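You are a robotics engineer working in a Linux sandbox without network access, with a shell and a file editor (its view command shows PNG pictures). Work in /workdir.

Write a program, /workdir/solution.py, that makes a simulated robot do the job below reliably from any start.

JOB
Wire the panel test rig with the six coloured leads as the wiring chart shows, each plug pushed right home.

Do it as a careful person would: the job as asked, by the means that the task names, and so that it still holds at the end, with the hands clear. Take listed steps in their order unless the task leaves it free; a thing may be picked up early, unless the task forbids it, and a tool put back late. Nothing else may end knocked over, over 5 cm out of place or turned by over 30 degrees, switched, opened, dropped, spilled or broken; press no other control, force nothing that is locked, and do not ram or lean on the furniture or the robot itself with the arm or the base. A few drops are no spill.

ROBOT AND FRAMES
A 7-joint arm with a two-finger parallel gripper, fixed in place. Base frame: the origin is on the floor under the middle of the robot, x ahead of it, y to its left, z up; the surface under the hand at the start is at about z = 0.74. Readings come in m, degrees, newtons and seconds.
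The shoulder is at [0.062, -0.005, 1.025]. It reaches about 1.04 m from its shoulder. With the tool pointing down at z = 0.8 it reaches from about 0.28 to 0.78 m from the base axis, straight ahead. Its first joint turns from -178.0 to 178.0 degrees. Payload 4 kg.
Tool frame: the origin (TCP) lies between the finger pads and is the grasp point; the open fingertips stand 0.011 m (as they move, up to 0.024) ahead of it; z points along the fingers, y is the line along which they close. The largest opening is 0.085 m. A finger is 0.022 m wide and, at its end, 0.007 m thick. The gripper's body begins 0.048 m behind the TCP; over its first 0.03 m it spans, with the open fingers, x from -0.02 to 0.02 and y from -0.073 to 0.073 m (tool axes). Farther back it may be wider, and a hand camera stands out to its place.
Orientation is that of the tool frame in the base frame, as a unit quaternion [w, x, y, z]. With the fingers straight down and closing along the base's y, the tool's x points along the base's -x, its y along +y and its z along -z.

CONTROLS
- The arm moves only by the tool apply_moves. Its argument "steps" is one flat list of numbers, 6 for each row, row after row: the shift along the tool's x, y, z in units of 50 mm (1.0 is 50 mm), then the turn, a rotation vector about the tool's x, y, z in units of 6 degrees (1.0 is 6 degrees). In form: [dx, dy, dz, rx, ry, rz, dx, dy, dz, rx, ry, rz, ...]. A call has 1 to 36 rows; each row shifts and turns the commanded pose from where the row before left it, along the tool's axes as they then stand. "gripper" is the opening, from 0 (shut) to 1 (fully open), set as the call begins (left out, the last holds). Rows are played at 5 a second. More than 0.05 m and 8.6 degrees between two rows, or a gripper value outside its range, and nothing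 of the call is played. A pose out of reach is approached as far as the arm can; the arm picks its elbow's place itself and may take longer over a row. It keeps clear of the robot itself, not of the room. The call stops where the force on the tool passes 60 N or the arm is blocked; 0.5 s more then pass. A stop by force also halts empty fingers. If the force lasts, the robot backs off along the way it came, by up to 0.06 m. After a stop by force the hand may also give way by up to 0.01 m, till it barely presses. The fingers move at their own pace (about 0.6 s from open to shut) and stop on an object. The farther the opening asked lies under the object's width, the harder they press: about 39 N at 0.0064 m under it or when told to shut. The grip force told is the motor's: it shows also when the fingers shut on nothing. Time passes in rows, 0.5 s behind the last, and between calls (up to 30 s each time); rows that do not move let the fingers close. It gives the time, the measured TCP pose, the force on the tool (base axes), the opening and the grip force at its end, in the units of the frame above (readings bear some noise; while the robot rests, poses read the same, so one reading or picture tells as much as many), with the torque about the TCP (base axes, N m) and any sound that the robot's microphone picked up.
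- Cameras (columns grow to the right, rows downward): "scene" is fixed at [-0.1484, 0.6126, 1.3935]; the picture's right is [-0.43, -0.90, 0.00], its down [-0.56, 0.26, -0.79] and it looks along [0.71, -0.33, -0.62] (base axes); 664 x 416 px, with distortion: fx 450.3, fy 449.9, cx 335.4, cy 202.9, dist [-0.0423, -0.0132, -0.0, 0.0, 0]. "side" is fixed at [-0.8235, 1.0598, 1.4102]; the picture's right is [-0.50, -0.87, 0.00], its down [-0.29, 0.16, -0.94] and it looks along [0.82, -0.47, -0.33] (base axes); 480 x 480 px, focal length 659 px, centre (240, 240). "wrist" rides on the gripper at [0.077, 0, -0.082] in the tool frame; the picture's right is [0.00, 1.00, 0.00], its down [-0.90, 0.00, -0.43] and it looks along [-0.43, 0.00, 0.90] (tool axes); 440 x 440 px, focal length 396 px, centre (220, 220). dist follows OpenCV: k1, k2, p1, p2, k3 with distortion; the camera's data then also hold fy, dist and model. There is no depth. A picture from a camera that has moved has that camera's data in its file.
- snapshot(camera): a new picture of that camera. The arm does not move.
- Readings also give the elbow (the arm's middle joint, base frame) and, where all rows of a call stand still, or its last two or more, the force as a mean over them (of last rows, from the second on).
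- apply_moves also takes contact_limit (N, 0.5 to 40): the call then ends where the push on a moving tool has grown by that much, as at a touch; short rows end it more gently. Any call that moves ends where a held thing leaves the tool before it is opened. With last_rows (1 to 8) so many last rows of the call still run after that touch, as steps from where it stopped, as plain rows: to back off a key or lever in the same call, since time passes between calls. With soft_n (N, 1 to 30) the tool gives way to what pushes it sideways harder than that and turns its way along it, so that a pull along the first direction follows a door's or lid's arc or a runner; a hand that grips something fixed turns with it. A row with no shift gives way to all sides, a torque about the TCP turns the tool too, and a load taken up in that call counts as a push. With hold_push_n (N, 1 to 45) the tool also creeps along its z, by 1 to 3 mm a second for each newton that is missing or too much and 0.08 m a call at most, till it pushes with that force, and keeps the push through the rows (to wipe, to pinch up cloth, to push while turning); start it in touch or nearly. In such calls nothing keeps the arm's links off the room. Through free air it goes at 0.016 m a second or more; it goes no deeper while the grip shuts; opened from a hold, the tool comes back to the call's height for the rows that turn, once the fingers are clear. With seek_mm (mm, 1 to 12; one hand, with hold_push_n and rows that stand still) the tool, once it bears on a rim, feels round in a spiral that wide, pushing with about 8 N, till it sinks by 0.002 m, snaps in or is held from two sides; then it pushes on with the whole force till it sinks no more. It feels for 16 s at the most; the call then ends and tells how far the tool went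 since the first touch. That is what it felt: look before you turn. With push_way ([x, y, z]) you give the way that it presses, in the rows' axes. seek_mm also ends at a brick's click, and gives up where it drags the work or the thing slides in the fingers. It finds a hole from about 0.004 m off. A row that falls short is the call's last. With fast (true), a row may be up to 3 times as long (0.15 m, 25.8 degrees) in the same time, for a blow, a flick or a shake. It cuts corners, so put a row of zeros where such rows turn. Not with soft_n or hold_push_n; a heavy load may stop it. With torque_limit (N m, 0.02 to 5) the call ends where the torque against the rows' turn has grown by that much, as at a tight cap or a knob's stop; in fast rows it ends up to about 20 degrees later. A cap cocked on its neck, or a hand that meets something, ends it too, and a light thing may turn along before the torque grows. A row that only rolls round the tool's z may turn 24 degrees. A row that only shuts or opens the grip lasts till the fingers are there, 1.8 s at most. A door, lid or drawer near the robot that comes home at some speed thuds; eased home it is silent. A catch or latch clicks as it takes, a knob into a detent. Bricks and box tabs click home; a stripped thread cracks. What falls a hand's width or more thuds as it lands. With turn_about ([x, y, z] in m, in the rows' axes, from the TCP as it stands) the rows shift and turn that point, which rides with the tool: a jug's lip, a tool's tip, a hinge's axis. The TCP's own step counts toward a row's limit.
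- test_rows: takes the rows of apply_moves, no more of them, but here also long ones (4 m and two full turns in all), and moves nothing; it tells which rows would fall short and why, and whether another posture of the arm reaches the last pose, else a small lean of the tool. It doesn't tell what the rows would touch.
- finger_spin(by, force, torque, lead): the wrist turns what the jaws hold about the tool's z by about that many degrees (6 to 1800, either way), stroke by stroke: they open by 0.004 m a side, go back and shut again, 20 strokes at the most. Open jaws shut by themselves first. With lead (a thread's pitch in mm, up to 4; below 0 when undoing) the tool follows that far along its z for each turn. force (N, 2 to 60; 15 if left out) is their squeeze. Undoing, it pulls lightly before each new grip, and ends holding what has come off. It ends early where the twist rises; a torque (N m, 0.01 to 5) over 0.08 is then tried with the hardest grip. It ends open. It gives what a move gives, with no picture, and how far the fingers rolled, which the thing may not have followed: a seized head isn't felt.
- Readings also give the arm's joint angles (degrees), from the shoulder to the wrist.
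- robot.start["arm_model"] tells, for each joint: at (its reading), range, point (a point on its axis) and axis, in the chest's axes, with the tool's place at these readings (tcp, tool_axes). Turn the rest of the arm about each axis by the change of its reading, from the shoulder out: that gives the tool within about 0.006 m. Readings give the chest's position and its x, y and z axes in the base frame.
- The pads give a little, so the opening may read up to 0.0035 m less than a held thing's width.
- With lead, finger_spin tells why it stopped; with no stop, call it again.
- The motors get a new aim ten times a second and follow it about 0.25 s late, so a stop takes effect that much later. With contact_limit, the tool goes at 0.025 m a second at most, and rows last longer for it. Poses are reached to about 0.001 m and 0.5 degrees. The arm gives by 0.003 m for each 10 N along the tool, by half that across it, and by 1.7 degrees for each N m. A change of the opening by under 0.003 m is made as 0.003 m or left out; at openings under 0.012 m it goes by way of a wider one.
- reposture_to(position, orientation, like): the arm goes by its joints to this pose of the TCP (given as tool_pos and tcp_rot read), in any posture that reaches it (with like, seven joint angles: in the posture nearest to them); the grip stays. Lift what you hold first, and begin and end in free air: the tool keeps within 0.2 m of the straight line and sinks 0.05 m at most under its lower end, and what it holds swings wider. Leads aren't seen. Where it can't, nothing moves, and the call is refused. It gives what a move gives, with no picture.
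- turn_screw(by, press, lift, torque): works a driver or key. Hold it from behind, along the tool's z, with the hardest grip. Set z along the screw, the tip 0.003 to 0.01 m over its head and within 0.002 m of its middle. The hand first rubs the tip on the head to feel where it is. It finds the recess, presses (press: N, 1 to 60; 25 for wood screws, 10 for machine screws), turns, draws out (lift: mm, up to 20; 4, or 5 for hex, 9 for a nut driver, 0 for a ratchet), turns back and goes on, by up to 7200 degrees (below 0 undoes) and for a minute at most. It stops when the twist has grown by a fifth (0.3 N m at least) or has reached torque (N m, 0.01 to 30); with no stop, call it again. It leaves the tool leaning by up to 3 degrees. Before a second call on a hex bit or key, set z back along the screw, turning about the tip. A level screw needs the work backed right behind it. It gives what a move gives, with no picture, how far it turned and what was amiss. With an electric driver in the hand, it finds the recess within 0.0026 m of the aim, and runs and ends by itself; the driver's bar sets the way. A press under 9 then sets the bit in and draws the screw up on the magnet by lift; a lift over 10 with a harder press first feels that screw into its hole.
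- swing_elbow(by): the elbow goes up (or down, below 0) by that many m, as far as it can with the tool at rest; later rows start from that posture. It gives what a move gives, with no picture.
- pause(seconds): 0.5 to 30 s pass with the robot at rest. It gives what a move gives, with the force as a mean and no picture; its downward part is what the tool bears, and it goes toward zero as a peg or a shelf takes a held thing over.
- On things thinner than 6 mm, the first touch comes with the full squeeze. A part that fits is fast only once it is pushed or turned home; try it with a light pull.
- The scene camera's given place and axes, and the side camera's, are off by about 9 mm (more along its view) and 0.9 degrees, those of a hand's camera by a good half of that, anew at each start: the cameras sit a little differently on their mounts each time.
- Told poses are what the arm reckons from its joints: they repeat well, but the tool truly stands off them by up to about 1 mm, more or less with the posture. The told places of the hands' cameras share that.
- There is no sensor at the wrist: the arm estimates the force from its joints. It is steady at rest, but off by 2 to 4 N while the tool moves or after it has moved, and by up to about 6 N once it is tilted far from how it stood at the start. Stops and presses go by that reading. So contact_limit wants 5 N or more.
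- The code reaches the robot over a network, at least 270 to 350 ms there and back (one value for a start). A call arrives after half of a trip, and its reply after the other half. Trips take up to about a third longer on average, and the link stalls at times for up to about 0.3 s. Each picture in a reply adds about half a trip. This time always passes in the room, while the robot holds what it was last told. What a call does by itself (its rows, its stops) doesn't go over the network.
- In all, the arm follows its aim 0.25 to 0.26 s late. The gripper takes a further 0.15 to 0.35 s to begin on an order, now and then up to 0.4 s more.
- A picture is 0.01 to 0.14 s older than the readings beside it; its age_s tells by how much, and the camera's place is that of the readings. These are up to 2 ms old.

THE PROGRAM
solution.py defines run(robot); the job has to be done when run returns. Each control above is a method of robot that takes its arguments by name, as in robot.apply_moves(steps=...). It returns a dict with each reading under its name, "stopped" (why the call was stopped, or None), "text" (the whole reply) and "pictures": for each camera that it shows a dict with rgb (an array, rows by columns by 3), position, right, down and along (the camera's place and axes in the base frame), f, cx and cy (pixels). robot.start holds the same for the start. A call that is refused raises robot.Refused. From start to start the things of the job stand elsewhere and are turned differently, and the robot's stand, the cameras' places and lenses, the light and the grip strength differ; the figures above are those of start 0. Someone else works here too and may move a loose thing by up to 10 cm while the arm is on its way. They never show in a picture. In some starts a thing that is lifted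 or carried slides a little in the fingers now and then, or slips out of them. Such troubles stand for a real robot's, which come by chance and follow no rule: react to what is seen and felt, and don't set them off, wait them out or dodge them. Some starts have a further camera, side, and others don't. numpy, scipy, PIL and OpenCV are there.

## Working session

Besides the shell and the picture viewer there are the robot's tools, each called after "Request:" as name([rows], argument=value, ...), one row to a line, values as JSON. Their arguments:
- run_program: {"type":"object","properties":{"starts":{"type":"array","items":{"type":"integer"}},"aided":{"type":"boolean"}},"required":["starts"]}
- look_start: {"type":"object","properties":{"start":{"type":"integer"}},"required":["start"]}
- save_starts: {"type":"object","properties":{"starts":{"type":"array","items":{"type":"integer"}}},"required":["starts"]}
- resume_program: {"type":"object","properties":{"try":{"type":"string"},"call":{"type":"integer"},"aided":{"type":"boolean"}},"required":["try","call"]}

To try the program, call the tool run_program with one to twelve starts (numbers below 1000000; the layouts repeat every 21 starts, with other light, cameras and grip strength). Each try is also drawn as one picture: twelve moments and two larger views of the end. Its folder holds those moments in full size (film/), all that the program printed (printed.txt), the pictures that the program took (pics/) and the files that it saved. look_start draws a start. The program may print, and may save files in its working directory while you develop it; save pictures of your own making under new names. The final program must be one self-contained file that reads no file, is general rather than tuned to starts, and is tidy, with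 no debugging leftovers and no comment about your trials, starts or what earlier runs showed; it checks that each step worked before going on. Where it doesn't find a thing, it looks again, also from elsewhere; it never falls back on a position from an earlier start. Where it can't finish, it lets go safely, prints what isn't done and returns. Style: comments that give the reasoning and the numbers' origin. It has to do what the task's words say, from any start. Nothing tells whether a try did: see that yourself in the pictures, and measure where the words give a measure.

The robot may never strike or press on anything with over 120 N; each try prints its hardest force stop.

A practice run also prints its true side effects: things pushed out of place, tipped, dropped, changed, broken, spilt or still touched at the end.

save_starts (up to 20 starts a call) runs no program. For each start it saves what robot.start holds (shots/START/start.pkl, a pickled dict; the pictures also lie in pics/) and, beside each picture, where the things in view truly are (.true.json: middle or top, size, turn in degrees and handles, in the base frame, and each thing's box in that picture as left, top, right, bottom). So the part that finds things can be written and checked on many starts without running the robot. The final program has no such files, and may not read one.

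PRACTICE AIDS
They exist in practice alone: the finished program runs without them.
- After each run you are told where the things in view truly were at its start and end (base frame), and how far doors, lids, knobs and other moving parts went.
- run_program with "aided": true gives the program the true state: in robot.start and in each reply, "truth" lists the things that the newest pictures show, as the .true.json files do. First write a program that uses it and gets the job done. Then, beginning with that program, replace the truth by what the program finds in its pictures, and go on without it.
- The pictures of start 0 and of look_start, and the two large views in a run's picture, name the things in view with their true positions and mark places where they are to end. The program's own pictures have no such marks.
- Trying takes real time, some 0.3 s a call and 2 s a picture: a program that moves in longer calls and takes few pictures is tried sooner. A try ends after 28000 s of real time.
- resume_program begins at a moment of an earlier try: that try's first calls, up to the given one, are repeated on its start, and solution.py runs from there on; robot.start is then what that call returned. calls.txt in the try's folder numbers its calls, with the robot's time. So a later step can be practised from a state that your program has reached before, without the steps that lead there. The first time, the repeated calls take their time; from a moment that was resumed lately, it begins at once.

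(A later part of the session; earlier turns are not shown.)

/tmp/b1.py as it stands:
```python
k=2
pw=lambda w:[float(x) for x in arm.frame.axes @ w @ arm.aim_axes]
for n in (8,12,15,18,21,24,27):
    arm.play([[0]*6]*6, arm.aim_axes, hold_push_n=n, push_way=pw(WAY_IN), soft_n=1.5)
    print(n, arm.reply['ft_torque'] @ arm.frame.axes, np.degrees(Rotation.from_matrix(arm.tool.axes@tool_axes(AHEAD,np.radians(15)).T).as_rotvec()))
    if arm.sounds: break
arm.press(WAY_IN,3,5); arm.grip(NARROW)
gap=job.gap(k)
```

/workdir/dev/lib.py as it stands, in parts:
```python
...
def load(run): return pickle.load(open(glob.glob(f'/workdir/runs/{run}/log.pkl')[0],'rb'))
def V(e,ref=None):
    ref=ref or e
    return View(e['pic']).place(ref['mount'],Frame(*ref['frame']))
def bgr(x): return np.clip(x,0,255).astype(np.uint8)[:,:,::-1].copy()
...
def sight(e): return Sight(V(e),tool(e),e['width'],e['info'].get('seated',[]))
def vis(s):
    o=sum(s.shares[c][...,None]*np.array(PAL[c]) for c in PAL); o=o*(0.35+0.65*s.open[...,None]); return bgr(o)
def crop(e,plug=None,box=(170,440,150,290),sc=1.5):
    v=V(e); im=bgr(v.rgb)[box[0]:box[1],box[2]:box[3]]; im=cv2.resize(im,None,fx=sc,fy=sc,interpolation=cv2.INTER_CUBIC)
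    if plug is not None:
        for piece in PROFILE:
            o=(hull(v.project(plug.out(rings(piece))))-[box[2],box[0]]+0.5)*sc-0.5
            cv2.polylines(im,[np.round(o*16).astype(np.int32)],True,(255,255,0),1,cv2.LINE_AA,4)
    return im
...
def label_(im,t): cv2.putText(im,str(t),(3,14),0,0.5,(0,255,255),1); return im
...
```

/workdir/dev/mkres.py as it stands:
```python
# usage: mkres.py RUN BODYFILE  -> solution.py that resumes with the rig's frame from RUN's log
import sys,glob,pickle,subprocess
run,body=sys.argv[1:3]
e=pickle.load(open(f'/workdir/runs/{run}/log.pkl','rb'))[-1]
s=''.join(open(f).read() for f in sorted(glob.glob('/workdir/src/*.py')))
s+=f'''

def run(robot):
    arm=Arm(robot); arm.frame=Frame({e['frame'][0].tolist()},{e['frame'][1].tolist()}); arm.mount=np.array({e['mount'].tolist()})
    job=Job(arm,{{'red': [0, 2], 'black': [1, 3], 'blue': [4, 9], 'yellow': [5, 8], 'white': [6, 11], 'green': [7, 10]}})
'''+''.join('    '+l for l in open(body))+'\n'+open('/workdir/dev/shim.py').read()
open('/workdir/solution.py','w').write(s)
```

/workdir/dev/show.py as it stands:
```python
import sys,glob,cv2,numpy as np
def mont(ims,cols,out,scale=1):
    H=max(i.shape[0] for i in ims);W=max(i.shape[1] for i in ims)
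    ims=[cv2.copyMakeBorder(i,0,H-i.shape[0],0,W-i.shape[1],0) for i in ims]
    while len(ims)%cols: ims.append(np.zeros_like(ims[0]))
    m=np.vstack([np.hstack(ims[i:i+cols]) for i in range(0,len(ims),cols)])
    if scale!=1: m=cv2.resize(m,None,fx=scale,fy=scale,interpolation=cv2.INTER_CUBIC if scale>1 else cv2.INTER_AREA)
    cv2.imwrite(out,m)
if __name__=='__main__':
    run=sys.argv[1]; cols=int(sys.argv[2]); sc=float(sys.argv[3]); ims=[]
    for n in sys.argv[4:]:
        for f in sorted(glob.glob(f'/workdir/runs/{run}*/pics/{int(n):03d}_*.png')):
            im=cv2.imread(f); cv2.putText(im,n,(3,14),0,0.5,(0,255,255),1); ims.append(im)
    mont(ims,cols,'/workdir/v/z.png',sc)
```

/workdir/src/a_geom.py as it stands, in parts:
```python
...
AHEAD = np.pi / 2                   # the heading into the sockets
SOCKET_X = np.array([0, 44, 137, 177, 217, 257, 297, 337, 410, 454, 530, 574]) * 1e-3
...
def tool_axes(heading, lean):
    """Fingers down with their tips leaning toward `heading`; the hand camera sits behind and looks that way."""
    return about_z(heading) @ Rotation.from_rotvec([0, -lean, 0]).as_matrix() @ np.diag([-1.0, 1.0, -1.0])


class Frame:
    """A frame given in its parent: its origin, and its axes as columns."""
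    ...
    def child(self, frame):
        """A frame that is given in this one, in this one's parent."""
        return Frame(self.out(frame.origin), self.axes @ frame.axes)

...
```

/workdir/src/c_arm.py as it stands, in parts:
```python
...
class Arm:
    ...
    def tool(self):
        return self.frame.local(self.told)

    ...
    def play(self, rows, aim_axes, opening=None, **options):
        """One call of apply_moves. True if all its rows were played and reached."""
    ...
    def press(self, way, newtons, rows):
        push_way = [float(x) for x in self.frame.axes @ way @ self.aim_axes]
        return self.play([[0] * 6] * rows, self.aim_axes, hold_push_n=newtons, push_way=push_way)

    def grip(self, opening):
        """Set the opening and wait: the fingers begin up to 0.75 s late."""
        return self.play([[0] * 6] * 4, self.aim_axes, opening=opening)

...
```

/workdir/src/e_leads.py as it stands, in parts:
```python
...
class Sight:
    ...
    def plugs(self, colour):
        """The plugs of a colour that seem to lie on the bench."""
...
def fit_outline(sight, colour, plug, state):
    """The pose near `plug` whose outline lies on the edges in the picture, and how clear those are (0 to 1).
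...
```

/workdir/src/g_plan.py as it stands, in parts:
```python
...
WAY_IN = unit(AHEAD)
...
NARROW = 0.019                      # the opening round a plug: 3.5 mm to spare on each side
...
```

Request:
resume_program(try="010_start27", call=47)

```text
start 27: the program crashed; ended at 85 s after 0 calls; force stops 0; side effects: rig red lead b is still touched; picture: runs/012_start27/film.png
truly, at the start (base frame, m): red test lead middle [0.399, 0.241, 0.743]; red plug middle [0.453, 0.356, 0.746], turned -40.0 degrees; red plug middle [0.504, 0.313, 0.746], turned -40.0 degrees; black test lead middle [0.244, 0.294, 0.743]; black plug middle [0.321, 0.395, 0.746], turned -53.0 degrees; black plug middle [0.361, 0.342, 0.746], turned -53.0 degrees; blue test lead middle [0.487, 0.151, 0.743]; blue plug middle [0.523, 0.272, 0.746], turned -31.0 degrees; blue plug middle [0.579, 0.238, 0.746], turned -31.0 degrees; yellow test lead middle [0.547, -0.013, 0.743]; yellow plug middle [0.621, 0.089, 0.746], turned -51.0 degrees; yellow plug middle [0.663, 0.038, 0.746], turned -51.0 degrees; white test lead middle [0.685, -0.052, 0.743]; white plug middle [0.751, 0.057, 0.746], turned -46.0 degrees; white plug middle [0.796, 0.009, 0.746], turned -46.0 degrees; green test lead middle [0.55, 0.098, 0.743]
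truly, at the end (base frame, m): red test lead middle [0.418, 0.258, 0.751]; red plug middle [0.452, 0.357, 0.746], turned -45.0 degrees; red plug middle [0.513, 0.356, 0.782], turned -45.0 degrees; black test lead middle [0.244, 0.294, 0.743]; black plug middle [0.321, 0.395, 0.746], turned -53.0 degrees; black plug middle [0.361, 0.342, 0.746], turned -53.0 degrees; blue test lead middle [0.487, 0.151, 0.743]; blue plug middle [0.523, 0.272, 0.746], turned -31.0 degrees; blue plug middle [0.579, 0.238, 0.746], turned -31.0 degrees; yellow test lead middle [0.547, -0.013, 0.743]; yellow plug middle [0.621, 0.089, 0.746], turned -51.0 degrees; yellow plug middle [0.663, 0.038, 0.746], turned -51.0 degrees; white test lead middle [0.685, -0.052, 0.743]; white plug middle [0.751, 0.057, 0.746], turned -46.0 degrees; white plug middle [0.796, 0.009, 0.746], turned -46.0 degrees; green test lead middle [0.55, 0.098, 0.743]
   [  85.1 #0] <module>/run/run/__init__ p[501.7 344.5 801.5] F[ 0.   0.4 -1.4] w12.0 q[8, 50, -46, 100, -117, -36, -42] 
real time 0 cpu 0
.
.
.
.
.
.
.
.
.
.
.
.

Traceback (most recent call last):
  File "solution.py", line 1294, in run
    try: _run0(robot)
         ~~~~~^^^^^^^
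  File "solution.py", line 1259, in run
    arm=Arm(robot); arm.frame=Frame([0.4380215288510699, 0.476736811015871, 0.7389594706418456],[[0.7073769414790984, 0.7068365176359215, 0.0], [-0.7068365176359214, 0.7073769414790982, 0.0], [0.0, 0.0, 0.9999999999999999]]); arm.mount=np.array([0.010220157655959506, -0.002833951568016529, -0.005051136283940552, 0.0025178362613793533, 0.005416823201185165, -0.00952687486368273])
  File "solution.py", line 276, in __init__
    self.camera = self.told.local(View(robot.start["pictures"]["wrist"]).told)
                                       ~~~~~~~~~~~~~~~~~~~~~~~^^^^^^^^^
KeyError: 'wrist'
```

```bash
cd /workdir && sed -i 's/    arm=Arm(robot); arm.frame/    robot.start=robot.snapshot(camera="wrist"); arm=Arm(robot); arm.frame/' dev/mkres.py && python dev/mkres.py 010_start27 /tmp/b1.py
```

```text
(no output)
```

Request:
resume_program(try="010_start27", call=47)

```text
start 27: the program crashed; ended at 86 s after 1 calls; force stops 0; side effects: rig red lead b is still touched; picture: runs/013_start27/film.png
truly, at the start (base frame, m): red test lead middle [0.399, 0.241, 0.743]; red plug middle [0.453, 0.356, 0.746], turned -40.0 degrees; red plug middle [0.504, 0.313, 0.746], turned -40.0 degrees; black test lead middle [0.244, 0.294, 0.743]; black plug middle [0.321, 0.395, 0.746], turned -53.0 degrees; black plug middle [0.361, 0.342, 0.746], turned -53.0 degrees; blue test lead middle [0.487, 0.151, 0.743]; blue plug middle [0.523, 0.272, 0.746], turned -31.0 degrees; blue plug middle [0.579, 0.238, 0.746], turned -31.0 degrees; yellow test lead middle [0.547, -0.013, 0.743]; yellow plug middle [0.621, 0.089, 0.746], turned -51.0 degrees; yellow plug middle [0.663, 0.038, 0.746], turned -51.0 degrees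; white test lead middle [0.685, -0.052, 0.743]; white plug middle [0.751, 0.057, 0.746], turned -46.0 degrees; white plug middle [0.796, 0.009, 0.746], turned -46.0 degrees; green test lead middle [0.55, 0.098, 0.743]
truly, at the end (base frame, m): red test lead middle [0.418, 0.258, 0.751]; red plug middle [0.452, 0.357, 0.746], turned -45.0 degrees; red plug middle [0.513, 0.356, 0.782], turned -45.0 degrees; black test lead middle [0.244, 0.294, 0.743]; black plug middle [0.321, 0.395, 0.746], turned -53.0 degrees; black plug middle [0.361, 0.342, 0.746], turned -53.0 degrees; blue test lead middle [0.487, 0.151, 0.743]; blue plug middle [0.523, 0.272, 0.746], turned -31.0 degrees; blue plug middle [0.579, 0.238, 0.746], turned -31.0 degrees; yellow test lead middle [0.547, -0.013, 0.743]; yellow plug middle [0.621, 0.089, 0.746], turned -51.0 degrees; yellow plug middle [0.663, 0.038, 0.746], turned -51.0 degrees; white test lead middle [0.685, -0.052, 0.743]; white plug middle [0.751, 0.057, 0.746], turned -46.0 degrees; white plug middle [0.796, 0.009, 0.746], turned -46.0 degrees; green test lead middle [0.55, 0.098, 0.743]
real time 1 cpu 0
.
.
.
.
.
.
.
.
.
.
.
.

Traceback (most recent call last):
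  File "solution.py", line 1294, in run
    try: _run0(robot)
         ~~~~~^^^^^^^
  File "solution.py", line 1259, in run
    robot.start=robot.snapshot(camera="wrist"); arm=Arm(robot); arm.frame=Frame([0.4380215288510699, 0.476736811015871, 0.7389594706418456],[[0.7073769414790984, 0.7068365176359215, 0.0], [-0.7068365176359214, 0.7073769414790982, 0.0], [0.0, 0.0, 0.9999999999999999]]); arm.mount=np.array([0.010220157655959506, -0.002833951568016529, -0.005051136283940552, 0.0025178362613793533, 0.005416823201185165, -0.00952687486368273])
                                                    ~~~^^^^^^^
  File "solution.py", line 274, in __init__
    self.note(robot.start)
    ~~~~~~~~~^^^^^^^^^^^^^
  File "solution.py", line 1285, in _note
    _note0(self,reply)
    ~~~~~~^^^^^^^^^^^^
  File "solution.py", line 280, in note
    self.told = Frame(reply["tool_pos"], matrix(reply["tcp_rot"]))
                      ~~~~~^^^^^^^^^^^^
KeyError: 'tool_pos'
```

```bash
cd /workdir && sed -i 's/robot.start=robot.snapshot(camera="wrist"); /robot.start={{**robot.start,"pictures":robot.snapshot(camera="wrist")["pictures"]}}; /' dev/mkres.py && python dev/mkres.py 010_start27 /tmp/b1.py && grep -n "robot.start=" solution.py | cut -c1-150
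```

```text
1259:    robot.start={**robot.start,"pictures":robot.snapshot(camera="wrist")["pictures"]}; arm=Arm(robot); arm.frame=Frame([0.4380215288510699, 0.476
```

Request:
resume_program(try="010_start27", call=47)

```text
start 27: the program ran to its end; ended at 99 s after 8 calls; force stops 0; side effects: none; picture: runs/014_start27/film.png
truly, at the start (base frame, m): red test lead middle [0.399, 0.241, 0.743]; red plug middle [0.453, 0.356, 0.746], turned -40.0 degrees; red plug middle [0.504, 0.313, 0.746], turned -40.0 degrees; black test lead middle [0.244, 0.294, 0.743]; black plug middle [0.321, 0.395, 0.746], turned -53.0 degrees; black plug middle [0.361, 0.342, 0.746], turned -53.0 degrees; blue test lead middle [0.487, 0.151, 0.743]; blue plug middle [0.523, 0.272, 0.746], turned -31.0 degrees; blue plug middle [0.579, 0.238, 0.746], turned -31.0 degrees; yellow test lead middle [0.547, -0.013, 0.743]; yellow plug middle [0.621, 0.089, 0.746], turned -51.0 degrees; yellow plug middle [0.663, 0.038, 0.746], turned -51.0 degrees; white test lead middle [0.685, -0.052, 0.743]; white plug middle [0.751, 0.057, 0.746], turned -46.0 degrees; white plug middle [0.796, 0.009, 0.746], turned -46.0 degrees; green test lead middle [0.55, 0.098, 0.743]
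truly, at the end (base frame, m): red test lead middle [0.429, 0.266, 0.753]; red plug middle [0.452, 0.357, 0.746], turned -47.0 degrees; red plug middle [0.528, 0.372, 0.782], turned -45.0 degrees; black test lead middle [0.244, 0.294, 0.743]; black plug middle [0.321, 0.395, 0.746], turned -53.0 degrees; black plug middle [0.361, 0.342, 0.746], turned -53.0 degrees; blue test lead middle [0.487, 0.151, 0.743]; blue plug middle [0.523, 0.272, 0.746], turned -31.0 degrees; blue plug middle [0.579, 0.238, 0.746], turned -31.0 degrees; yellow test lead middle [0.547, -0.013, 0.743]; yellow plug middle [0.621, 0.089, 0.746], turned -51.0 degrees; yellow plug middle [0.663, 0.038, 0.746], turned -51.0 degrees; white test lead middle [0.685, -0.052, 0.743]; white plug middle [0.751, 0.057, 0.746], turned -46.0 degrees; white plug middle [0.796, 0.009, 0.746], turned -46.0 degrees; green test lead middle [0.55, 0.098, 0.743]
   [  85.1 #0] <module>/run/run/__init__ p[501.7 344.5 801.5] F[ 0.   0.4 -1.4] w12.0 q[8, 50, -46, 100, -117, -36, -42] 
   [  87.6 #0] <module>/run/run p[137.2 -38.1  61.6] F[-0.9 -5.2 -0.5] w12.0 q[9, 52, -46, 98, -118, -37, -41] 
8 [ 0.1909 -0.0637  0.17  ] [ 2.4173 -0.4223  0.4196]
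   [  89.7 #0] <module>/run/run p[137.2 -33.4  61.9] F[ -0.9 -12.3   1.8] w12.0 q[9, 52, -46, 97, -118, -38, -41] 
12 [ 0.0565 -0.0566  0.13  ] [ 2.3891 -0.7475  0.1188]
   [  91.7 #0] <module>/run/run p[137.  -31.4  62.3] F[ -0.9 -12.6  -1.5] w12.0 q[10, 52, -46, 96, -118, -39, -40] 
15 [-0.0142 -0.1131  0.1   ] [ 2.1639 -0.6543  0.0867]
   [  93.8 #0] <module>/run/run p[136.8 -26.5  62.6] F[ -0.4 -11.   -2.3] w12.0 q[10, 52, -46, 95, -118, -39, -40] ['heard: snap']
18 [ 0.2545 -0.1274  0.08  ] [ 2.2751 -0.6841 -0.024 ]
   [  95.6 #0] run/run/press p[136.8 -26.7  63.4] F[-0.3 -3.5 -5.4] w12.0 q[10, 52, -46, 96, -118, -38, -40] 
   [  98.5 #0] run/run/grip p[136.8 -26.7  63.5] F[-0.1 -1.  -1.7] w18.4 q[10, 52, -46, 96, -118, -38, -40] 
gap 2 -1.22 0.84 ['heard: snap']
real time 14 cpu 0
.
.
.
.
.
.
.
.
.
.
.
.
```

```bash
cd /workdir && grep -n "gap 11 3.57" -B7 runs/010_start4/printed.txt | cut -c1-100 | head -4; grep -n "gap 2 5.4 " -B7 runs/010_start4/printed.txt | cut -c1-100 | head -4; grep -E " (4[12][0-9]\.|11[0-9]\.)[0-9] s" runs/010_start4/calls.txt | tr '\n' ';'; cat > /tmp/b1.py <<'E'
k=int(np.argmin(abs(SOCKET_X-arm.tool.origin[0])))
pw=lambda w:[float(x) for x in arm.frame.axes @ w @ arm.aim_axes]
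for n in (8,12,15,18,21,24,27):
    arm.play([[0]*6]*8, arm.aim_axes, hold_push_n=n, push_way=pw(WAY_IN), soft_n=1.5)
    print(n, arm.reply['ft_torque'] @ arm.frame.axes, np.degrees(Rotation.from_matrix(arm.tool.axes@tool_axes(AHEAD,np.radians(15)).T).as_rotvec()))
    if arm.sounds: break
arm.press(WAY_IN,3,5); arm.grip(NARROW)
gap=job.gap(k)
E
python dev/mkres.py 010_start4 /tmp/b1.py
```

```text
174-   [ 420.9 #101] plug_in/go p[573.2 -49.3  63.1] F[-1.3  0.8 -1.8] w12.1 q[-20, 80, -82, 52, -10
175-   [ 422.1 #101] plug_in/go p[573.1 -49.2  63.3] F[-1.3  0.8 -1.8] w12.1 q[-20, 80, -82, 52, -10
176-   [ 425.0 #101] wire/plug_in/press p[573.  -31.7  63. ] F[-5.2 -7.1 -1.2] w12.1 q[-17, 81, -81,
177-depth [573.8005  -5.9513  41.0542]
44-   [ 113.3 #29] plug_in/go p[135.3 -49.   63.4] F[-1.2  0.8 -2.3] w12.1 q[14, 51, -47, 99, -117, 
45-   [ 114.6 #29] plug_in/go p[137.  -48.5  62.3] F[-1.5  1.3 -2.1] w12.1 q[13, 51, -47, 99, -117, 
46-   [ 117.5 #29] wire/plug_in/press p[136.1 -32.5  62.3] F[-2.1 -7.1 -0.5] w12.1 q[14, 53, -48, 95
47-depth [136.7671  -6.7871  40.9386]
62 110.0 s apply_moves;63 110.4 s snapshot;64 113.3 s apply_moves;65 114.6 s apply_moves;66 117.5 s apply_moves;232 410.6 s apply_moves;233 416.2 s apply_moves;234 417.5 s apply_moves;235 417.9 s snapshot;236 420.9 s apply_moves;237 422.1 s apply_moves;238 425.0 s apply_moves;239 427.9 s apply_moves;240 429.8 s apply_moves;
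```

Request:
resume_program(try="010_start4", call=237)

```text
start 4: the program ran to its end; ended at 438 s after 8 calls; force stops 0; side effects: none; picture: runs/015_start4/film.png
truly, at the start (base frame, m): red test lead middle [0.357, 0.279, 0.743]; red plug middle [0.397, 0.399, 0.746], turned -34.0 degrees; red plug middle [0.452, 0.362, 0.746], turned -34.0 degrees; black test lead middle [0.195, 0.345, 0.743]; black plug middle [0.288, 0.431, 0.746], turned -62.0 degrees; black plug middle [0.319, 0.373, 0.746], turned -62.0 degrees; blue test lead middle [0.399, 0.176, 0.743]; blue plug middle [0.471, 0.281, 0.746], turned -49.0 degrees; blue plug middle [0.514, 0.231, 0.746], turned -49.0 degrees; yellow test lead middle [0.602, 0.034, 0.744]; yellow plug middle [0.64, 0.156, 0.746], turned -32.0 degrees; yellow plug middle [0.693, 0.12, 0.746], turned -33.0 degrees; white test lead middle [0.602, -0.03, 0.744]; white plug middle [0.714, 0.029, 0.746], turned -72.0 degrees; white plug middle [0.728, -0.03, 0.746], turned -78.0 degrees; green test lead middle [0.511, 0.12, 0.743]
truly, at the end (base frame, m): red test lead middle [0.387, 0.298, 0.753]; red plug middle [0.396, 0.4, 0.746], turned -38.0 degrees; red plug middle [0.489, 0.403, 0.782], turned -45.0 degrees; black test lead middle [0.195, 0.345, 0.743]; black plug middle [0.288, 0.431, 0.746], turned -62.0 degrees; black plug middle [0.319, 0.373, 0.746], turned -62.0 degrees; blue test lead middle [0.399, 0.176, 0.743]; blue plug middle [0.471, 0.281, 0.746], turned -49.0 degrees; blue plug middle [0.514, 0.231, 0.746], turned -49.0 degrees; yellow test lead middle [0.603, 0.033, 0.744]; yellow plug middle [0.639, 0.157, 0.746], turned -32.0 degrees; yellow plug middle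 [0.692, 0.12, 0.746], turned -33.0 degrees; white test lead middle [0.678, -0.005, 0.754]; white plug middle [0.714, 0.034, 0.746], turned -88.0 degrees; white plug middle [0.802, 0.098, 0.782], turned -44.0 degrees; green test lead middle [0.533, 0.159, 0.752]
   [ 422.1 #0] <module>/run/run/__init__ p[774.5  70.7 803.2] F[-0.4  1.5 -1.8] w12.1 q[-20, 80, -82, 52, -106, -73, 14] 
   [ 425.2 #0] <module>/run/run p[573.2 -32.8  62.7] F[-1.3 -2.8 -3.9] w12.1 q[-18, 81, -82, 47, -106, -73, 16] 
8 [ 0.1063 -0.2191 -0.03  ] [1.9129 0.5248 0.5418]
   [ 427.7 #0] <module>/run/run p[574.  -30.7  63.2] F[ -1.8 -10.6  -2.1] w12.1 q[-16, 81, -82, 44, -107, -75, 19] 
12 [-0.2048 -0.1912  0.26  ] [0.906  0.9036 1.8375]
   [ 430.1 #0] <module>/run/run p[574.2 -29.5  63.5] F[ -1.7 -14.4  -1.5] w12.1 q[-15, 81, -82, 43, -107, -76, 20] 
15 [-0.2969 -0.0852  0.13  ] [0.3201 0.9738 2.1663]
   [ 432.7 #0] <module>/run/run p[573.8 -24.9  63.6] F[  0.1 -11.4  -3. ] w12.1 q[-14, 81, -82, 42, -107, -76, 20] ['heard: snap']
18 [-0.1908 -0.1346  0.02  ] [0.5358 0.9009 2.0502]
   [ 434.5 #0] run/run/press p[573.6 -25.   63.8] F[ 1.8 -4.1 -3.1] w12.1 q[-15, 81, -82, 42, -107, -76, 20] 
   [ 437.1 #0] run/run/grip p[573.5 -25.1  63.8] F[-0.7  0.4 -2. ] w18.9 q[-15, 81, -82, 42, -107, -76, 20] 
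gap 11 -2.23 0.59 ['heard: snap']
real time 20 cpu 0
.
.
.
.
.
.
.
.
.
.
.
.
```

```bash
cd /workdir && grep -v '^   \[' runs/010_start27/printed.txt | grep -v '^options' | sed -n '211,300p' | cut -c1-110 | awk '{printf "%s | ", $0}' | sed 's/found/\nfound/g' | cut -c1-300; echo; for r in 2 4; do echo "=== $r"; grep -v '^   \[' runs/010_start$r/printed.txt | grep -vE '^(options|held|depth|gap|shove)' | cut -c1-110 | awk '{printf "%s | ", $0}' | sed 's/found/\nfound/g' | cut -c1-260; done
```

```text
=== take green [374. -52.] 93 -> 10 | close 0.99 0.63 [-3.3  0.1 -0. ] 0.0 | clutter 0.0 True | close 0.99 0.58 [ 0.1  0.4 -0. ] 0.1 | held 0.82 [ 2.4  0.3 -1.6] 0.3 -10.9 | depth [530.0497  -5.0579  40.767 ] | gap 10 -0.45 0.78 ['heard: snap'] | shove width 0.0077 | gap 10 -0.28 0.79 ['heard: snap'
found 4 of 4 [0.81] | === take green [298. -58.] 124 -> 7 | close 0.99 0.63 [-2.6  0.1 -0.1] 0.2 | clutter 0.0 True | close 0.99 0.58 [-0.3 -0.6 -0. ] -0.8 | held 0.82 [ 0.   0.6 -0.4] 2.0 -7.9 | depth [337.1134  -6.9063  40.8807] | gap 7 -0.12 0.79 ['heard: snap'] | shove width 0.0072 | gap 7 -0.51
found 3 of 3 [0.8] | === take yellow [ 387. -123.] 94 -> 5 | close 0.88 0.74 [-1.5 -0.5 -0. ] -1.7 | clutter 87.475395 True | room 0.0334000001490116 | dig out yellow cost 7.887670215964317 length 0.0823 [ 399. -205.    6.] 117 to [ 427. -147.    6.] 90 | cord width 0.0032 | 
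found 3 of 3 [0.83] | === take yellow [465. -52.] 51 -> 5 | close 1.0 0.72 [-2.2  0.4 -0. ] 8.8 | clutter 0.0 True | close 0.94 0.48 [-0.5 -0.5 -0. ] -6.4 | held 0.7 [ 4.4  0.3 -3.2] 13.7 -13.0 | put back | 
found 3 of 3 [0.83] | === take yellow [464. -56.] 36 -> 5 | close 0.99 0.7 [ 0.6  1.3 -0. ] 12.6 | clutter 0.0 True | close 0.97 0.53 [-0.6 -0.4 -0. ] -7.0 | held 0.69 [ 2.8  0.3 -3.5] 14.8 -11.7 | put back | 
found 3 of 3 [0.84] | === take yellow [463. -58.] 29 -> 5 | close 0.99 0.67 [ 1.3  1.3 -0. ] 15.5 | clutter 0.0 True | no spot on the cord | 
found 3 of 3 [0.84] | === take yellow [463. -59.] 27 -> 5 | close 0.99 0.66 [ 1.1  1.7 -0. ] 16.5 | clutter 0.0 True | no spot on the cord | gap 0 -0.38 0.74 ['heard: snap'] | gap 1 -3.44 0.65 ['heard: snap'] | gap 2 -0.65 0.75 ['heard: snap'] | gap 3 -3.21 0.65 ['heard: snap'] | gap 4 -0.33 0.72 ['

=== 2
{'red': [0, 2], 'black': [1, 3], 'blue': [4, 9], 'yellow': [5, 8], 'white': [6, 11], 'green': [7, 10]} | 
found 12 of 12 [0.81, 0.81, 0.84] | === take green [304. -47.] 66 -> 7 | close 0.99 0.66 [-1.9  0.3  0. ] 0.2 | clutter 0.0 True | close 0.99 0.61 [-0.4  0.2 -0.1] 0.2 | 
found 11 of 11 [0.81, 0.8, 0.83, 0.83] | === take yellow [493. -70.] 84 -> 8 | close 0.99 0.89 [ 0.1 -0.3  0. ] -0.4 | clutter 0.0 True | close 1.0 0.75 [-0.5  0.3  0. ] -0.0 | 
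found 10 of 10 [0.81, 0.81, 0.83, 0.81] | === take black [-42. -54.] 60 -> 1 | close 0.81 0.71 [-1.8 -0.3 -0.1] -0.8 | clutter 0.0 True | close 0.87 0.7 [ 0.2  0.4 -0.1] 0.7 | 
found 9 of 9 [0.79, 0.84] | === take red [227. -64.] 90 -> 2 | close 0.99 0.73 [-0.2 -0.8 -0. ] -1.1 | clutter 0.0 True | close 0.99 0.72 [-0.   0.1 -0.1] 0.1 | 
found 8 of 8 [0.79, 0.85, 0.84] | === take red [162. -56.] 67 -> 0 | close 0.91 0.66 [-0.5  0.2 -0. ] -1.0 | clutter 1.1018924 True | close 0.93 0.6 [ 0.   0.2 -0. ] -0.2 | not reached [-0.0001  0.0032  0.0044] | 
found 8 of 8 [0.78, 0.85, 0.83] | === take red [163. -54.] 60 -> 0 | close 0.93 0.68 [ 0.7 -0.2  0. ] -1.3 | clutter 17.652956 True | room 0.03460000014901162 | dig out red cost 0.0 length 0.058300000000000005 [ 134. -104.    6.] 65 to [ 154. -288.    6.] 90 |
found 8 of 8 [0.79, 0.83, 0.83] | === take white [ 552. -122.] 120 -> 11 | close 0.83 0.87 [-4.5 -0.2  0. ] -1.5 | clutter 0.0 True | close 0.89 0.88 [-0.6  0.   0. ] -0.0 | 
found 7 of 7 [0.78] | === take green [359. -69.] 99 -> 10 | close 0.99 0.66 [-2.7  0.7 -0. ] 1.4 | clutter 0.0 True | close 0.99 0.64 [-0.6 -0.3 -0.1] -0.4 | 
found 6 of 6 [0.79, 0.83] | === take blue [ 313. -102.] 137 -> 4 | close 0.99 0.76 [-2.4  0.6 -0. ] 0.1 | clutter 28.446363 True | room 0.035000000149011605 | dig out blue cost 4.2 length 0.062299999999999994 [ 358. -148.    6.] 124 to [ 314. -292.    6.] 90 |
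found 6 of 6 [0.78, 0.83] | === take blue [322. -98.] 130 -> 4 | close 0.98 0.77 [-3.   0.2 -0. ] 1.2 | clutter 77.90198 True | room 0.035000000149011605 | dig out blue cost 0.0 length 0.058300000000000005 [ 361. -146.    6.] 123 to [ 324. -288.    6.] 90 | co
found 6 of 6 [0.78] | === take blue [ 326. -100.] 131 -> 4 | close 0.98 0.77 [-2.2  0.1 -0. ] 0.2 | clutter 89.75016 True | room 0.035000000149011605 | dig out blue cost 0.0 length 0.058300000000000005 [ 365. -146.    6.] 126 to [ 328. -288.    6.] 90 | cord w
found 6 of 6 [0.78, 0.85] | === take blue [ 328. -103.] 135 -> 4 | close 0.98 0.77 [-1.1 -0.  -0. ] -1.3 | clutter 87.59385 True | room 0.035000000149011605 | dig out blue cost 3.5 length 0.058300000000000005 [ 368. -147.    6.] 128 to [ 329. -288.    6.] 90 |
found 6 of 6 [0.79] | === take blue [ 330. -104.] 135 -> 4 | close 0.98 0.78 [-0.8 -0.1 -0. ] -1.1 | clutter 88.844406 True | room 0.035000000149011605 | dig out blue cost 7.0 length 0.058300000000000005 [ 371. -147.    6.] 129 to [ 331. -288.    6.] 90 | cord
found 6 of 6 [0.79] | === take blue [189. -93.] 95 -> 4 | close 0.99 0.76 [-1.2 -0.2 -0. ] -0.1 | clutter 0.0 True | close 0.99 0.73 [-0.8  0.3 -0.1] -0.0 | 
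found 5 of 5 [0.78] | === take yellow [430. -58.] 66 -> 5 | close 0.9 0.81 [-3.1 -1.2  0. ] -3.4 | clutter 16.760004 True | room 0.035000000149011605 | dig out yellow cost 2.8 length 0.0543 [ 406. -110.    6.] 66 to [ 430. -149.    6.] 90 | cord width 0.0028 |
found 5 of 5 [0.78, 0.82] | === take black [ -9. -89.] 161 -> 3 | not there | 
found 4 of 5 [] | === take yellow [459. -97.] 51 -> 5 | close 1.0 0.87 [-1.5 -0.  -0.1] 1.1 | clutter 0.0 True | close 0.99 0.61 [-1.2  0.  -0.1] -1.2 | 
found 4 of 4 [0.79] | === take black [ -9. -90.] 163 -> 3 | not there | 
found 3 of 4 [] | === take blue [335. -99.] 107 -> 9 | close 0.99 0.71 [-2.   0.7 -0.1] 0.2 | clutter 0.0 True | room 0.033691003210015856 | dig out blue cost 9.126248302310705 length 0.0663 [ 356. -163.    6.] 131 to [ 352. -129.    6.] 105 | cord width 0.001
found 4 of 4 [0.79] | === take black [ -9. -89.] 161 -> 3 | not there | 
found 3 of 4 [] | === take red [ 116. -189.] 120 -> 0 | close 0.98 0.77 [-1.3 -0.6 -0. ] -0.3 | clutter 0.0 True | close 0.98 0.73 [-0.5 -0.4 -0.1] -0.3 | 
found 3 of 3 [0.79] | === take blue [ 318. -114.] 119 -> 9 | close 0.99 0.73 [-0.9 -0.1 -0.1] -0.4 | clutter 0.20340821 True | close 0.99 0.61 [-0.8  0.1 -0.1] 1.3 | 
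found 2 of 2 [0.79, 0.84] | === take white [611. -90.] 119 -> 6 | close 0.85 0.89 [-4.3 -0.  -0. ] -0.2 | clutter 0.0 True | close 0.9 0.87 [ 0.1 -0.1  0. ] -0.1 | 
found 1 of 1 [0.79] | === take black [ -9. -90.] 163 -> 3 | not there | 
found 0 of 1 [] | 
found 1 of 1 [0.79] | === take black [ -9. -89.] 163 -> 3 | not there | 
found 0 of 1 [] | 
found 1 of 1 [0.79] | === take black [ -9. -89.] 163 -> 3 | close 0.73 0.64 [ 0.3 -0.7 -0. ] 0.6 | clutter 38.049446 True | room 0.035000000149011605 | dig out black cost 6.3 length 0.0743 [  49. -124.    6.] 93 to [  -9. -289.    6.] 90 | cord width 0.0025 | 
found 1 of 1 [0.77] | === take black [-15. -83.] 157 -> 3 | not there | 
found 0 of 1 [] | SEATED 11 | real time 2227 cpu 287 | . | . | . | . | . | . | . | . | . | . | . | . |  | 
=== 4
{'red': [0, 2], 'black': [1, 3], 'blue': [4, 9], 'yellow': [5, 8], 'white': [6, 11], 'green': [7, 10]} | 
found 12 of 12 [0.8, 0.79, 0.82, 0.82] | === take red [138. -60.] 101 -> 2 | close 0.99 0.7 [-1.7  0.3 -0. ] 0.4 | clutter 0.0 True | close 0.99 0.67 [ 0.1 -0.5 -0.1] -0.6 | 
found 12 of 12 [0.7, 0.78, 0.78, 0.82, 0.8] | === take red [158.  -7.] 90 -> 2 | not there | 
found 11 of 12 [0.8, 0.79, 0.84, 0.8] | === take green [311. -69.] 95 -> 7 | close 0.99 0.62 [-2.5  0.  -0. ] -0.4 | clutter 0.0 True | close 0.99 0.62 [-0.3 -0.5 -0.1] -0.6 | 
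found 11 of 11 [0.71, 0.8, 0.8, 0.83, 0.81] | === take red [158.  -6.] 90 -> 2 | not there | 
found 10 of 11 [0.79, 0.78, 0.83, 0.82] | === take white [ 620. -142.] 57 -> 11 | close 0.83 0.87 [-3.1  0.1  0. ] 0.1 | clutter 0.0 True | close 0.83 0.8 [-0.9 -0.1  0. ] -0.0 | 
found 10 of 11 [0.71, 0.79, 0.79, 0.83] | === take white [ 568. -107.] 46 -> 11 | close 0.83 0.88 [-5.  -0.2  0. ] 0.2 | clutter 30.671429 True | room 0.035000000149011605 | dig out white cost 2.8 length 0.0543 [ 529. -151.    6.] 56 to [ 565. -224.    6.] 90 
found 10 of 11 [0.7, 0.8, 0.79, 0.75] | === take white [ 565. -164.] 96 -> 11 | close 0.87 0.66 [-1.5 -0.7 -0. ] 2.4 | clutter 1.3985902 True | close 0.85 0.46 [ 0.1  0.2 -0.1] -1.1 | put back | 
found 11 of 11 [0.71, 0.79, 0.79, 0.69, 0.69] | === take red [158.  -7.] 90 -> 2 | not there | 
found 10 of 11 [0.8, 0.79, 0.7, 0.69] | === take red [ 72. -72.] 97 -> 2 | close 0.99 0.7 [-2.6 -0.1 -0. ] 0.1 | clutter 0.0 True | close 0.99 0.69 [-0.2 -0.5 -0.1] -0.4 | put back | 
found 11 of 11 [0.74, 0.8, 0.79, 0.69, 0.68] | === take red [158.  -7.] 90 -> 2 | not there | 
found 10 of 11 [0.68, 0.8, 0.79, 0.69] | === take white [ 573. -184.] -87 -> 11 | close 0.69 0.28 [31.2  4.5 -0. ] -8.3 | clutter 16.618029 False | no spot on the cord | 
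found 10 of 11 [0.8, 0.79, 0.69, 0.68] | === take red [ 70. -70.] 99 -> 2 | close 0.99 0.69 [-2.  -0.1 -0.1] 0.6 | clutter 0.0 True | close 0.99 0.68 [-0.3 -0.2 -0.1] -0.3 | put back | 
found 10 of 11 [0.76, 0.79, 0.79, 0.69] | === take white [ 572. -184.] -87 -> 11 | close 0.7 0.3 [33.3  6.6  0. ] -5.5 | clutter 10.507455 False | no spot on the cord | 
found 11 of 11 [0.76, 0.79, 0.79, 0.7, 0.69] | === take red [158.  -7.] 90 -> 2 | not there | 
found 10 of 11 [0.69, 0.8, 0.79, 0.7] | === take white [ 572. -184.] -87 -> 11 | not there | 
found 10 of 11 [0.68, 0.8, 0.78, 0.7] | === take green [377. -63.] 100 -> 10 | close 0.99 0.62 [-3.1  0.3 -0. ] 0.4 | clutter 0.0 True | close 0.98 0.61 [-0.4 -0.5 -0.1] 0.1 | 
found 10 of 10 [0.77, 0.8, 0.8, 0.69, 0.69] | === take red [158.  -6.] 90 -> 2 | not there | 
found 10 of 10 [0.68, 0.79, 0.78, 0.7, 0.69] | === take yellow [477. -60.] 111 -> 8 | close 0.99 0.86 [-1.2 -0.2 -0. ] -0.6 | clutter 0.0 True | close 0.99 0.77 [ 0.1 -0.1 -0. ] 0.2 | 
found 8 of 9 [0.76, 0.79, 0.79, 0.72] | === take blue [ 212. -103.] 85 -> 4 | close 0.99 0.74 [-2.4 -0.1 -0. ] 1.1 | clutter 0.0 True | close 0.99 0.73 [-0.3  0.2 -0.1] -0.3 | 
found 7 of 8 [0.76, 0.79, 0.79, 0.71] | === take white [ 587. -146.] 0 -> 11 | close 0.8 0.78 [-2.  -0.5 -0.1] 3.0 | clutter 30.969942 True | room 0.035000000149011605 | dig out white cost 2.8 length 0.0543 [ 531. -149.    6.] 10 to [ 585. -299.    6.] 90 | co
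found 7 of 8 [0.77, 0.8, 0.8, 0.75] | === take white [ 568. -282.] -166 -> 11 | close 0.79 0.64 [-24.3  -0.6   0. ] -174.3 | clutter 0.0 True | lost on the way down | 
found 7 of 8 [0.77, 0.8, 0.79, 0.72] | === take red [158.  -7.] 90 -> 2 | not there | 
found 7 of 8 [0.68, 0.81, 0.79, 0.76] | === take white [ 600. -274.] 16 -> 11 | not there | 
found 6 of 8 [0.68, 0.8, 0.79] | === take blue [ 278. -108.] 90 -> 9 | close 0.99 0.73 [-2.1 -0.8 -0. ] -2.4 | clutter 0.0 True | close 0.98 0.7 [-0.7  0.2 -0.1] 0.1 | 
found 6 of 7 [0.76, 0.79, 0.79, 0.71] | === take red [157.  -7.] 91 -> 2 | not there | 
found 5 of 7 [0.79, 0.78, 0.78] | === take white [ 600. -274.] 17 -> 11 | not there | 
found 5 of 7 [0.68, 0.79, 0.79] | === take black [  42. -147.] 74 -> 3 | close 0.78 0.67 [-1.6 -0.6 -0.1] -1.2 | clutter 0.0 True | close 0.82 0.74 [ 0.   0.1 -0.1] 0.0 | 
found 5 of 6 [0.77, 0.75, 0.77] | === take red [158.  -7.] 90 -> 2 | not there | 
found 5 of 6 [0.68, 0.76, 0.77] | === take red [128.  -3.] 96 -> 2 | close 0.81 0.44 [11.9 -5.6  0. ] -0.9 | clutter 0.0 False | no spot on the cord | 
found 4 of 6 [0.76, 0.78] | === take white [ 600. -275.] 17 -> 11 | not there | SEATED 6 | real time 1962 cpu 293 | . | . | . | . | . | . | . | . | . | . | . | . |  | 
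```

```bash
cd /workdir && awk '/=== take blue \[ 322/,/found/' runs/010_start2/printed.txt | cut -c1-150 | head -16; grep "cord width\|cord not" runs/010_start*/printed.txt | cut -d: -f2 | tr '\n' ' '; cat >> dev/lib.py <<'E'
def idx(log,name): return [i for i,e in enumerate(log) if name in e['stack']]
def img(e,t=''): return label_(bgr(V(e).rgb)[::-1,::-1].copy(),t)
E
python - <<'E'
exec(open('/workdir/dev/lib.py').read())
log=load('010_start2'); print(idx(log,'dig_out'))
E
```

```text
cord width 0.0028 cord width 0.0037 cord width 0.0031 cord width 0.0031 cord width 0.0031 cord width 0.0031 cord width 0.0028 cord width 0.0019 cord width 0.0025 cord width 0.0032 cord width 0.0032 cord width 0.0029 cord width 0.0029 cord width 0.0019 cord width 0.0032 cord width 0.0027 cord width 0.0024 [112, 113, 170, 187, 204, 221, 238, 275, 276, 345, 500]
```

```bash
cd /workdir && grep -A9 "take blue \[322" runs/010_start2/printed.txt | cut -c1-190 | tail -5;  grep -A14 "take blue \[322" runs/010_start2/printed.txt | cut -c1-190 | tail -5; python - <<'E'
exec(open('/workdir/dev/lib.py').read())
log=load('010_start2')
mont([img(log[i],i) for i in (169,170,173,174,186,187)],3,'v/z.png',0.9)
E
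```

```text
dig out blue cost 0.0 length 0.058300000000000005 [ 361. -146.    6.] 123 to [ 324. -288.    6.] 90
   [ 844.8 #187] dig_out/go p[ 362.7 -147.7   87.3] F[-1.5  1.  -1.3] w19.2 q[-88, 64, -76, 97, -118, -68, 30] 
   [ 847.5 #188] dig_out/go p[ 362.5 -147.8   26.6] F[-2.6  1.3  1.1] w19.2 q[-86, 69, -71, 99, -112, -62, 27] 
   [ 849.5 #188] take/dig_out/grip p[ 362.8 -147.6   26.6] F[-1.7  2.  -0.1] w3.1 q[-86, 69, -71, 99, -112, -62, 27] 
cord width 0.0031
   [ 851.8 #188] dig_out/go p[ 371.2 -157.6   47.5] F[-2.   6.5 -1.5] w3.1 q[-90, 68, -74, 99, -113, -64, 31] ["stopped in row 2: the force on the tool changed by as much as was asked; the c
   [ 853.0 #188] dig_out/go p[ 363.1 -150.    34.8] F[-0.7  1.3 -1.1] w3.1 q[-87, 68, -72, 100, -112, -63, 28] 
   [ 854.8 #188] take/dig_out/grip p[ 363.1 -149.6   35.2] F[-0.6  1.8 -0.9] w19.2 q[-87, 68, -72, 99, -112, -63, 28] 
   [ 857.2 #188] rise/go p[ 363.1 -148.2   99.1] F[-1.3  0.8 -1.1] w19.2 q[-88, 63, -77, 97, -119, -69, 31] 
   [ 860.5 #188] survey/go p[ 630.  -253.7  243. ] F[-2.5  1.7 -1.9] w85.3 q[-94, 63, -77, 45, -128, -91, 48] 
```

View /workdir/v/z.png

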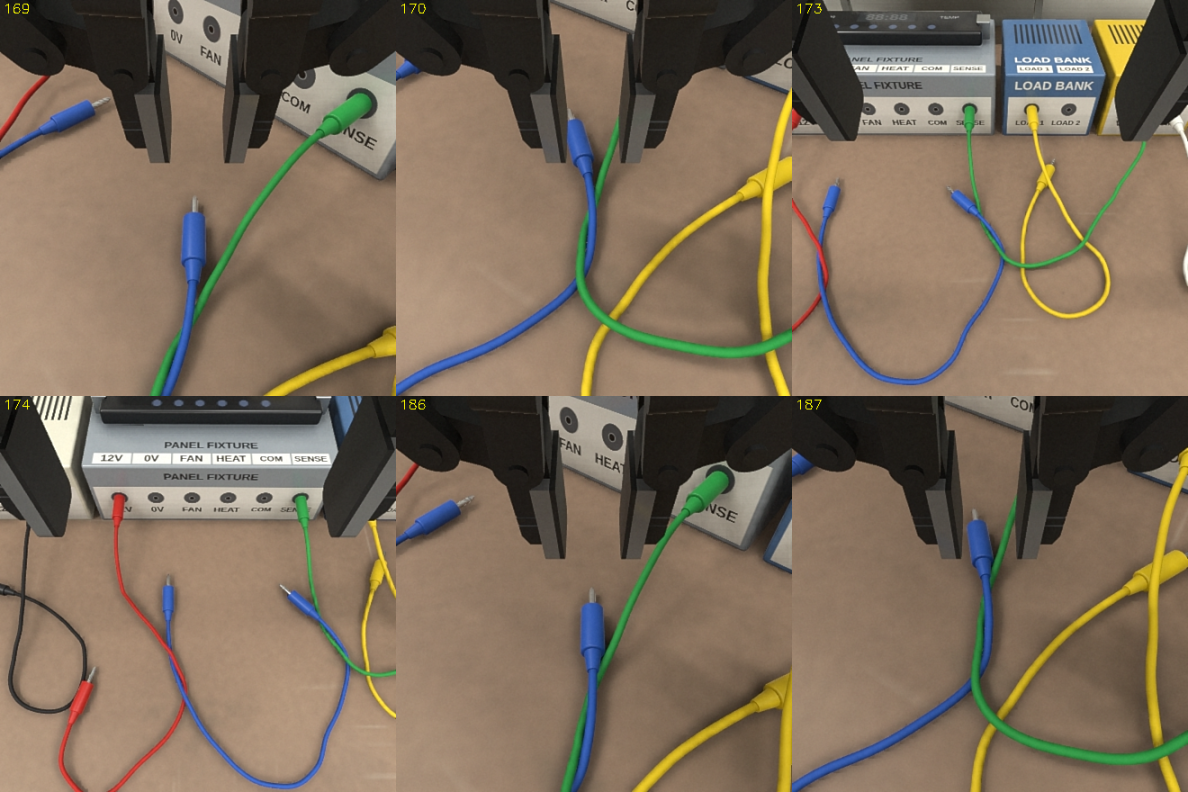

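```bash
cd /workdir && python - <<'E'
exec(open('/workdir/dev/lib.py').read())
ims=[]
for run,col in (('010_start2','black'),('010_start4','white')):
    log=load(run); ii=[i for i in idx(log,'look_closely') if log[i]['info'].get('colour')==col]; print(ii)
    for i in ([ii[2],ii[-1]] if col=='black' else [ii[4],ii[-1]]):
        e=log[i]; s=sight(e); print(i,[(round(p.score,2),np.round(p.frame.origin*1e3)) for p in s.plugs(col)])
        ims+=[img(e,i),vis(s)[::-1,::-1].copy()]
mont(ims,4,'v/z.png',0.8)
E
```

```text
[54, 55, 292, 328, 361, 437, 468, 499, 516]
292 []
516 []
[98, 99, 118, 136, 137, 206, 242, 274, 366, 384, 385, 417, 469, 537]
137 [(0.85, array([ 565., -158.,    6.])), (0.71, array([ 520., -213.,    6.]))]
537 [(0.7, array([ 614., -327.,    6.]))]
```

View /workdir/v/z.png

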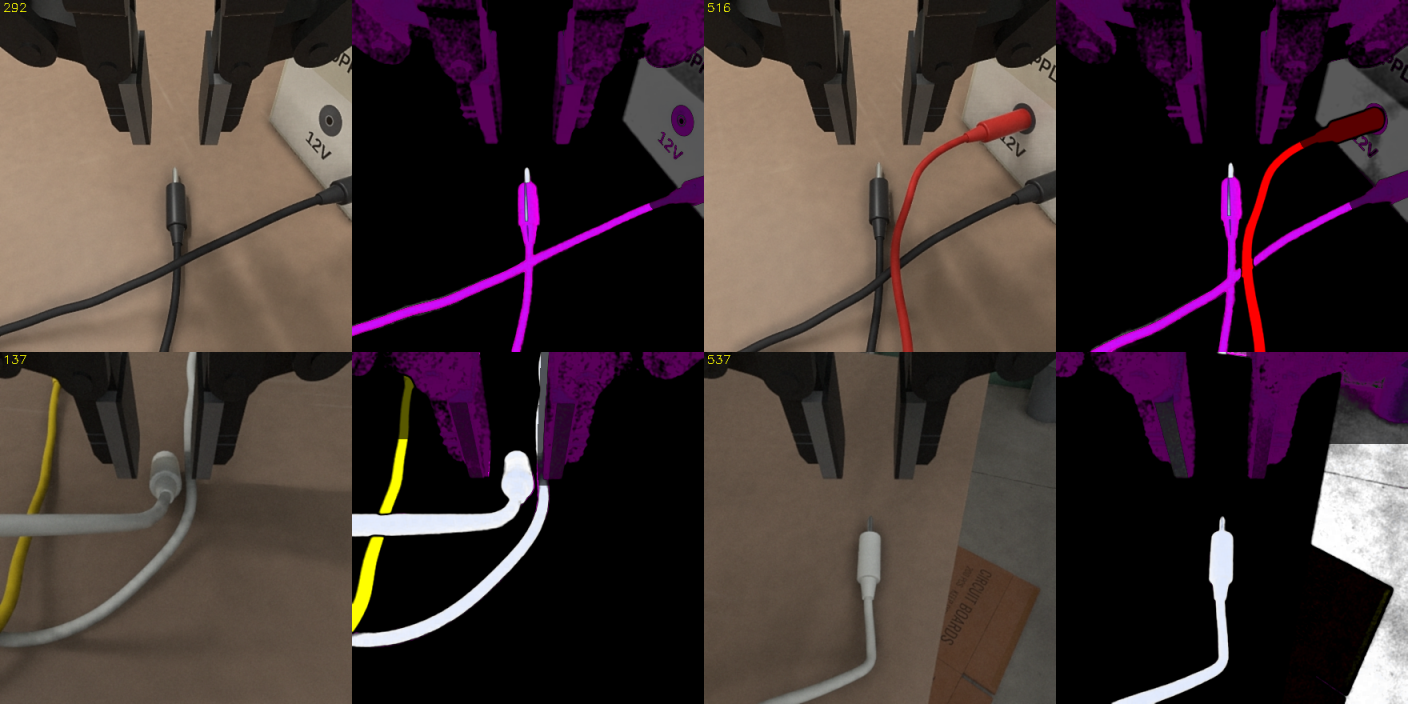

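```bash
cd /workdir && grep -A40 "take white \[518. -63" runs/010_start27/printed.txt | grep -E "press|held|depth|shift" | cut -c1-200; python - <<'E'
exec(open('/workdir/dev/lib.py').read())
log=load('010_start27')
ii=[i for i,e in enumerate(log) if e['info'].get('colour')=='white' and ('check_grip' in e['stack'] or e['info'].get('stage')=='missed')][:8]
ims=[]
for i in ii:
    e=log[i]; p=None
    if 'check_grip' in e['stack']:
        p,c=fit_outline(sight(e),'white',tool(e).child(Frame(*e['info']['held'])),'held')
    ims.append(label_(crop(e,p,box=(220,440,150,290),sc=2),i))
mont(ims,4,'v/z.png')
E
```

```text
held 0.49 [-0.5  0.3  1.7] 5.5 -8.1
   [1829.8 #404] wire/plug_in/press p[574.5 -34.4  66.1] F[-2.3 -6.6  2.3] w12.0 q[0, 83, -46, 2, -139, -88, 42] 
depth [574.1557 -11.893   43.2709]
   [1831.5 #405] wire/plug_in/shift p[573.7 -44.5  65. ] F[-0.6 -0.1  0.6] w12.0 q[-4, 78, -46, 17, -139, -82, 37] 
held 0.5 [-0.4  0.3  1.8] 7.6 -8.2
   [1840.5 #406] wire/plug_in/press p[574.  -42.1  64.6] F[-0.6  0.1 -0.2] w12.0 q[0, 82, -48, 4, -136, -89, 41] ['out of reach, approached as far as the arm can: row 2 (row 2: joint 4 at its end (1 i
depth [573.751  -20.1064  41.3548]
   [1842.1 #407] wire/plug_in/shift p[575.1 -56.3  65. ] F[-1.6  0.5 -0.5] w12.0 q[-4, 79, -48, 15, -136, -85, 38] 
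held 0.52 [-0.2  0.5  2.1] 8.0 -8.5
   [1854.2 #408] wire/plug_in/press p[575.9 -45.4  66.3] F[ 0.9 -1.1  0.8] w12.0 q[0, 84, -106, 3, -78, -91, 39] ['out of reach, approached as far as the arm can: row 2 (row 2: joint 3, 4 at its end (
depth [575.6506 -23.1778  43.1868]
   [1855.9 #409] wire/plug_in/shift p[573.7 -57.   66.9] F[-0.7  0.1  0.2] w12.0 q[-4, 85, -106, 16, -79, -93, 33] 
held 0.72 [-2.7  0.3 -2. ] 9.7 -6.2
   [1865.2 #410] wire/plug_in/press p[575.7 -42.4  58.2] F[-2.5 -7.6 -0.3] w12.0 q[-20, 93, -111, 46, -81, -81, 22] 
depth [575.2117 -16.2905  38.0571]
   [1866.8 #411] wire/plug_in/shift p[574.3 -53.6  59.3] F[-1.2 -0.6 -0.7] w12.0 q[-23, 93, -111, 49, -81, -81, 21] 
```

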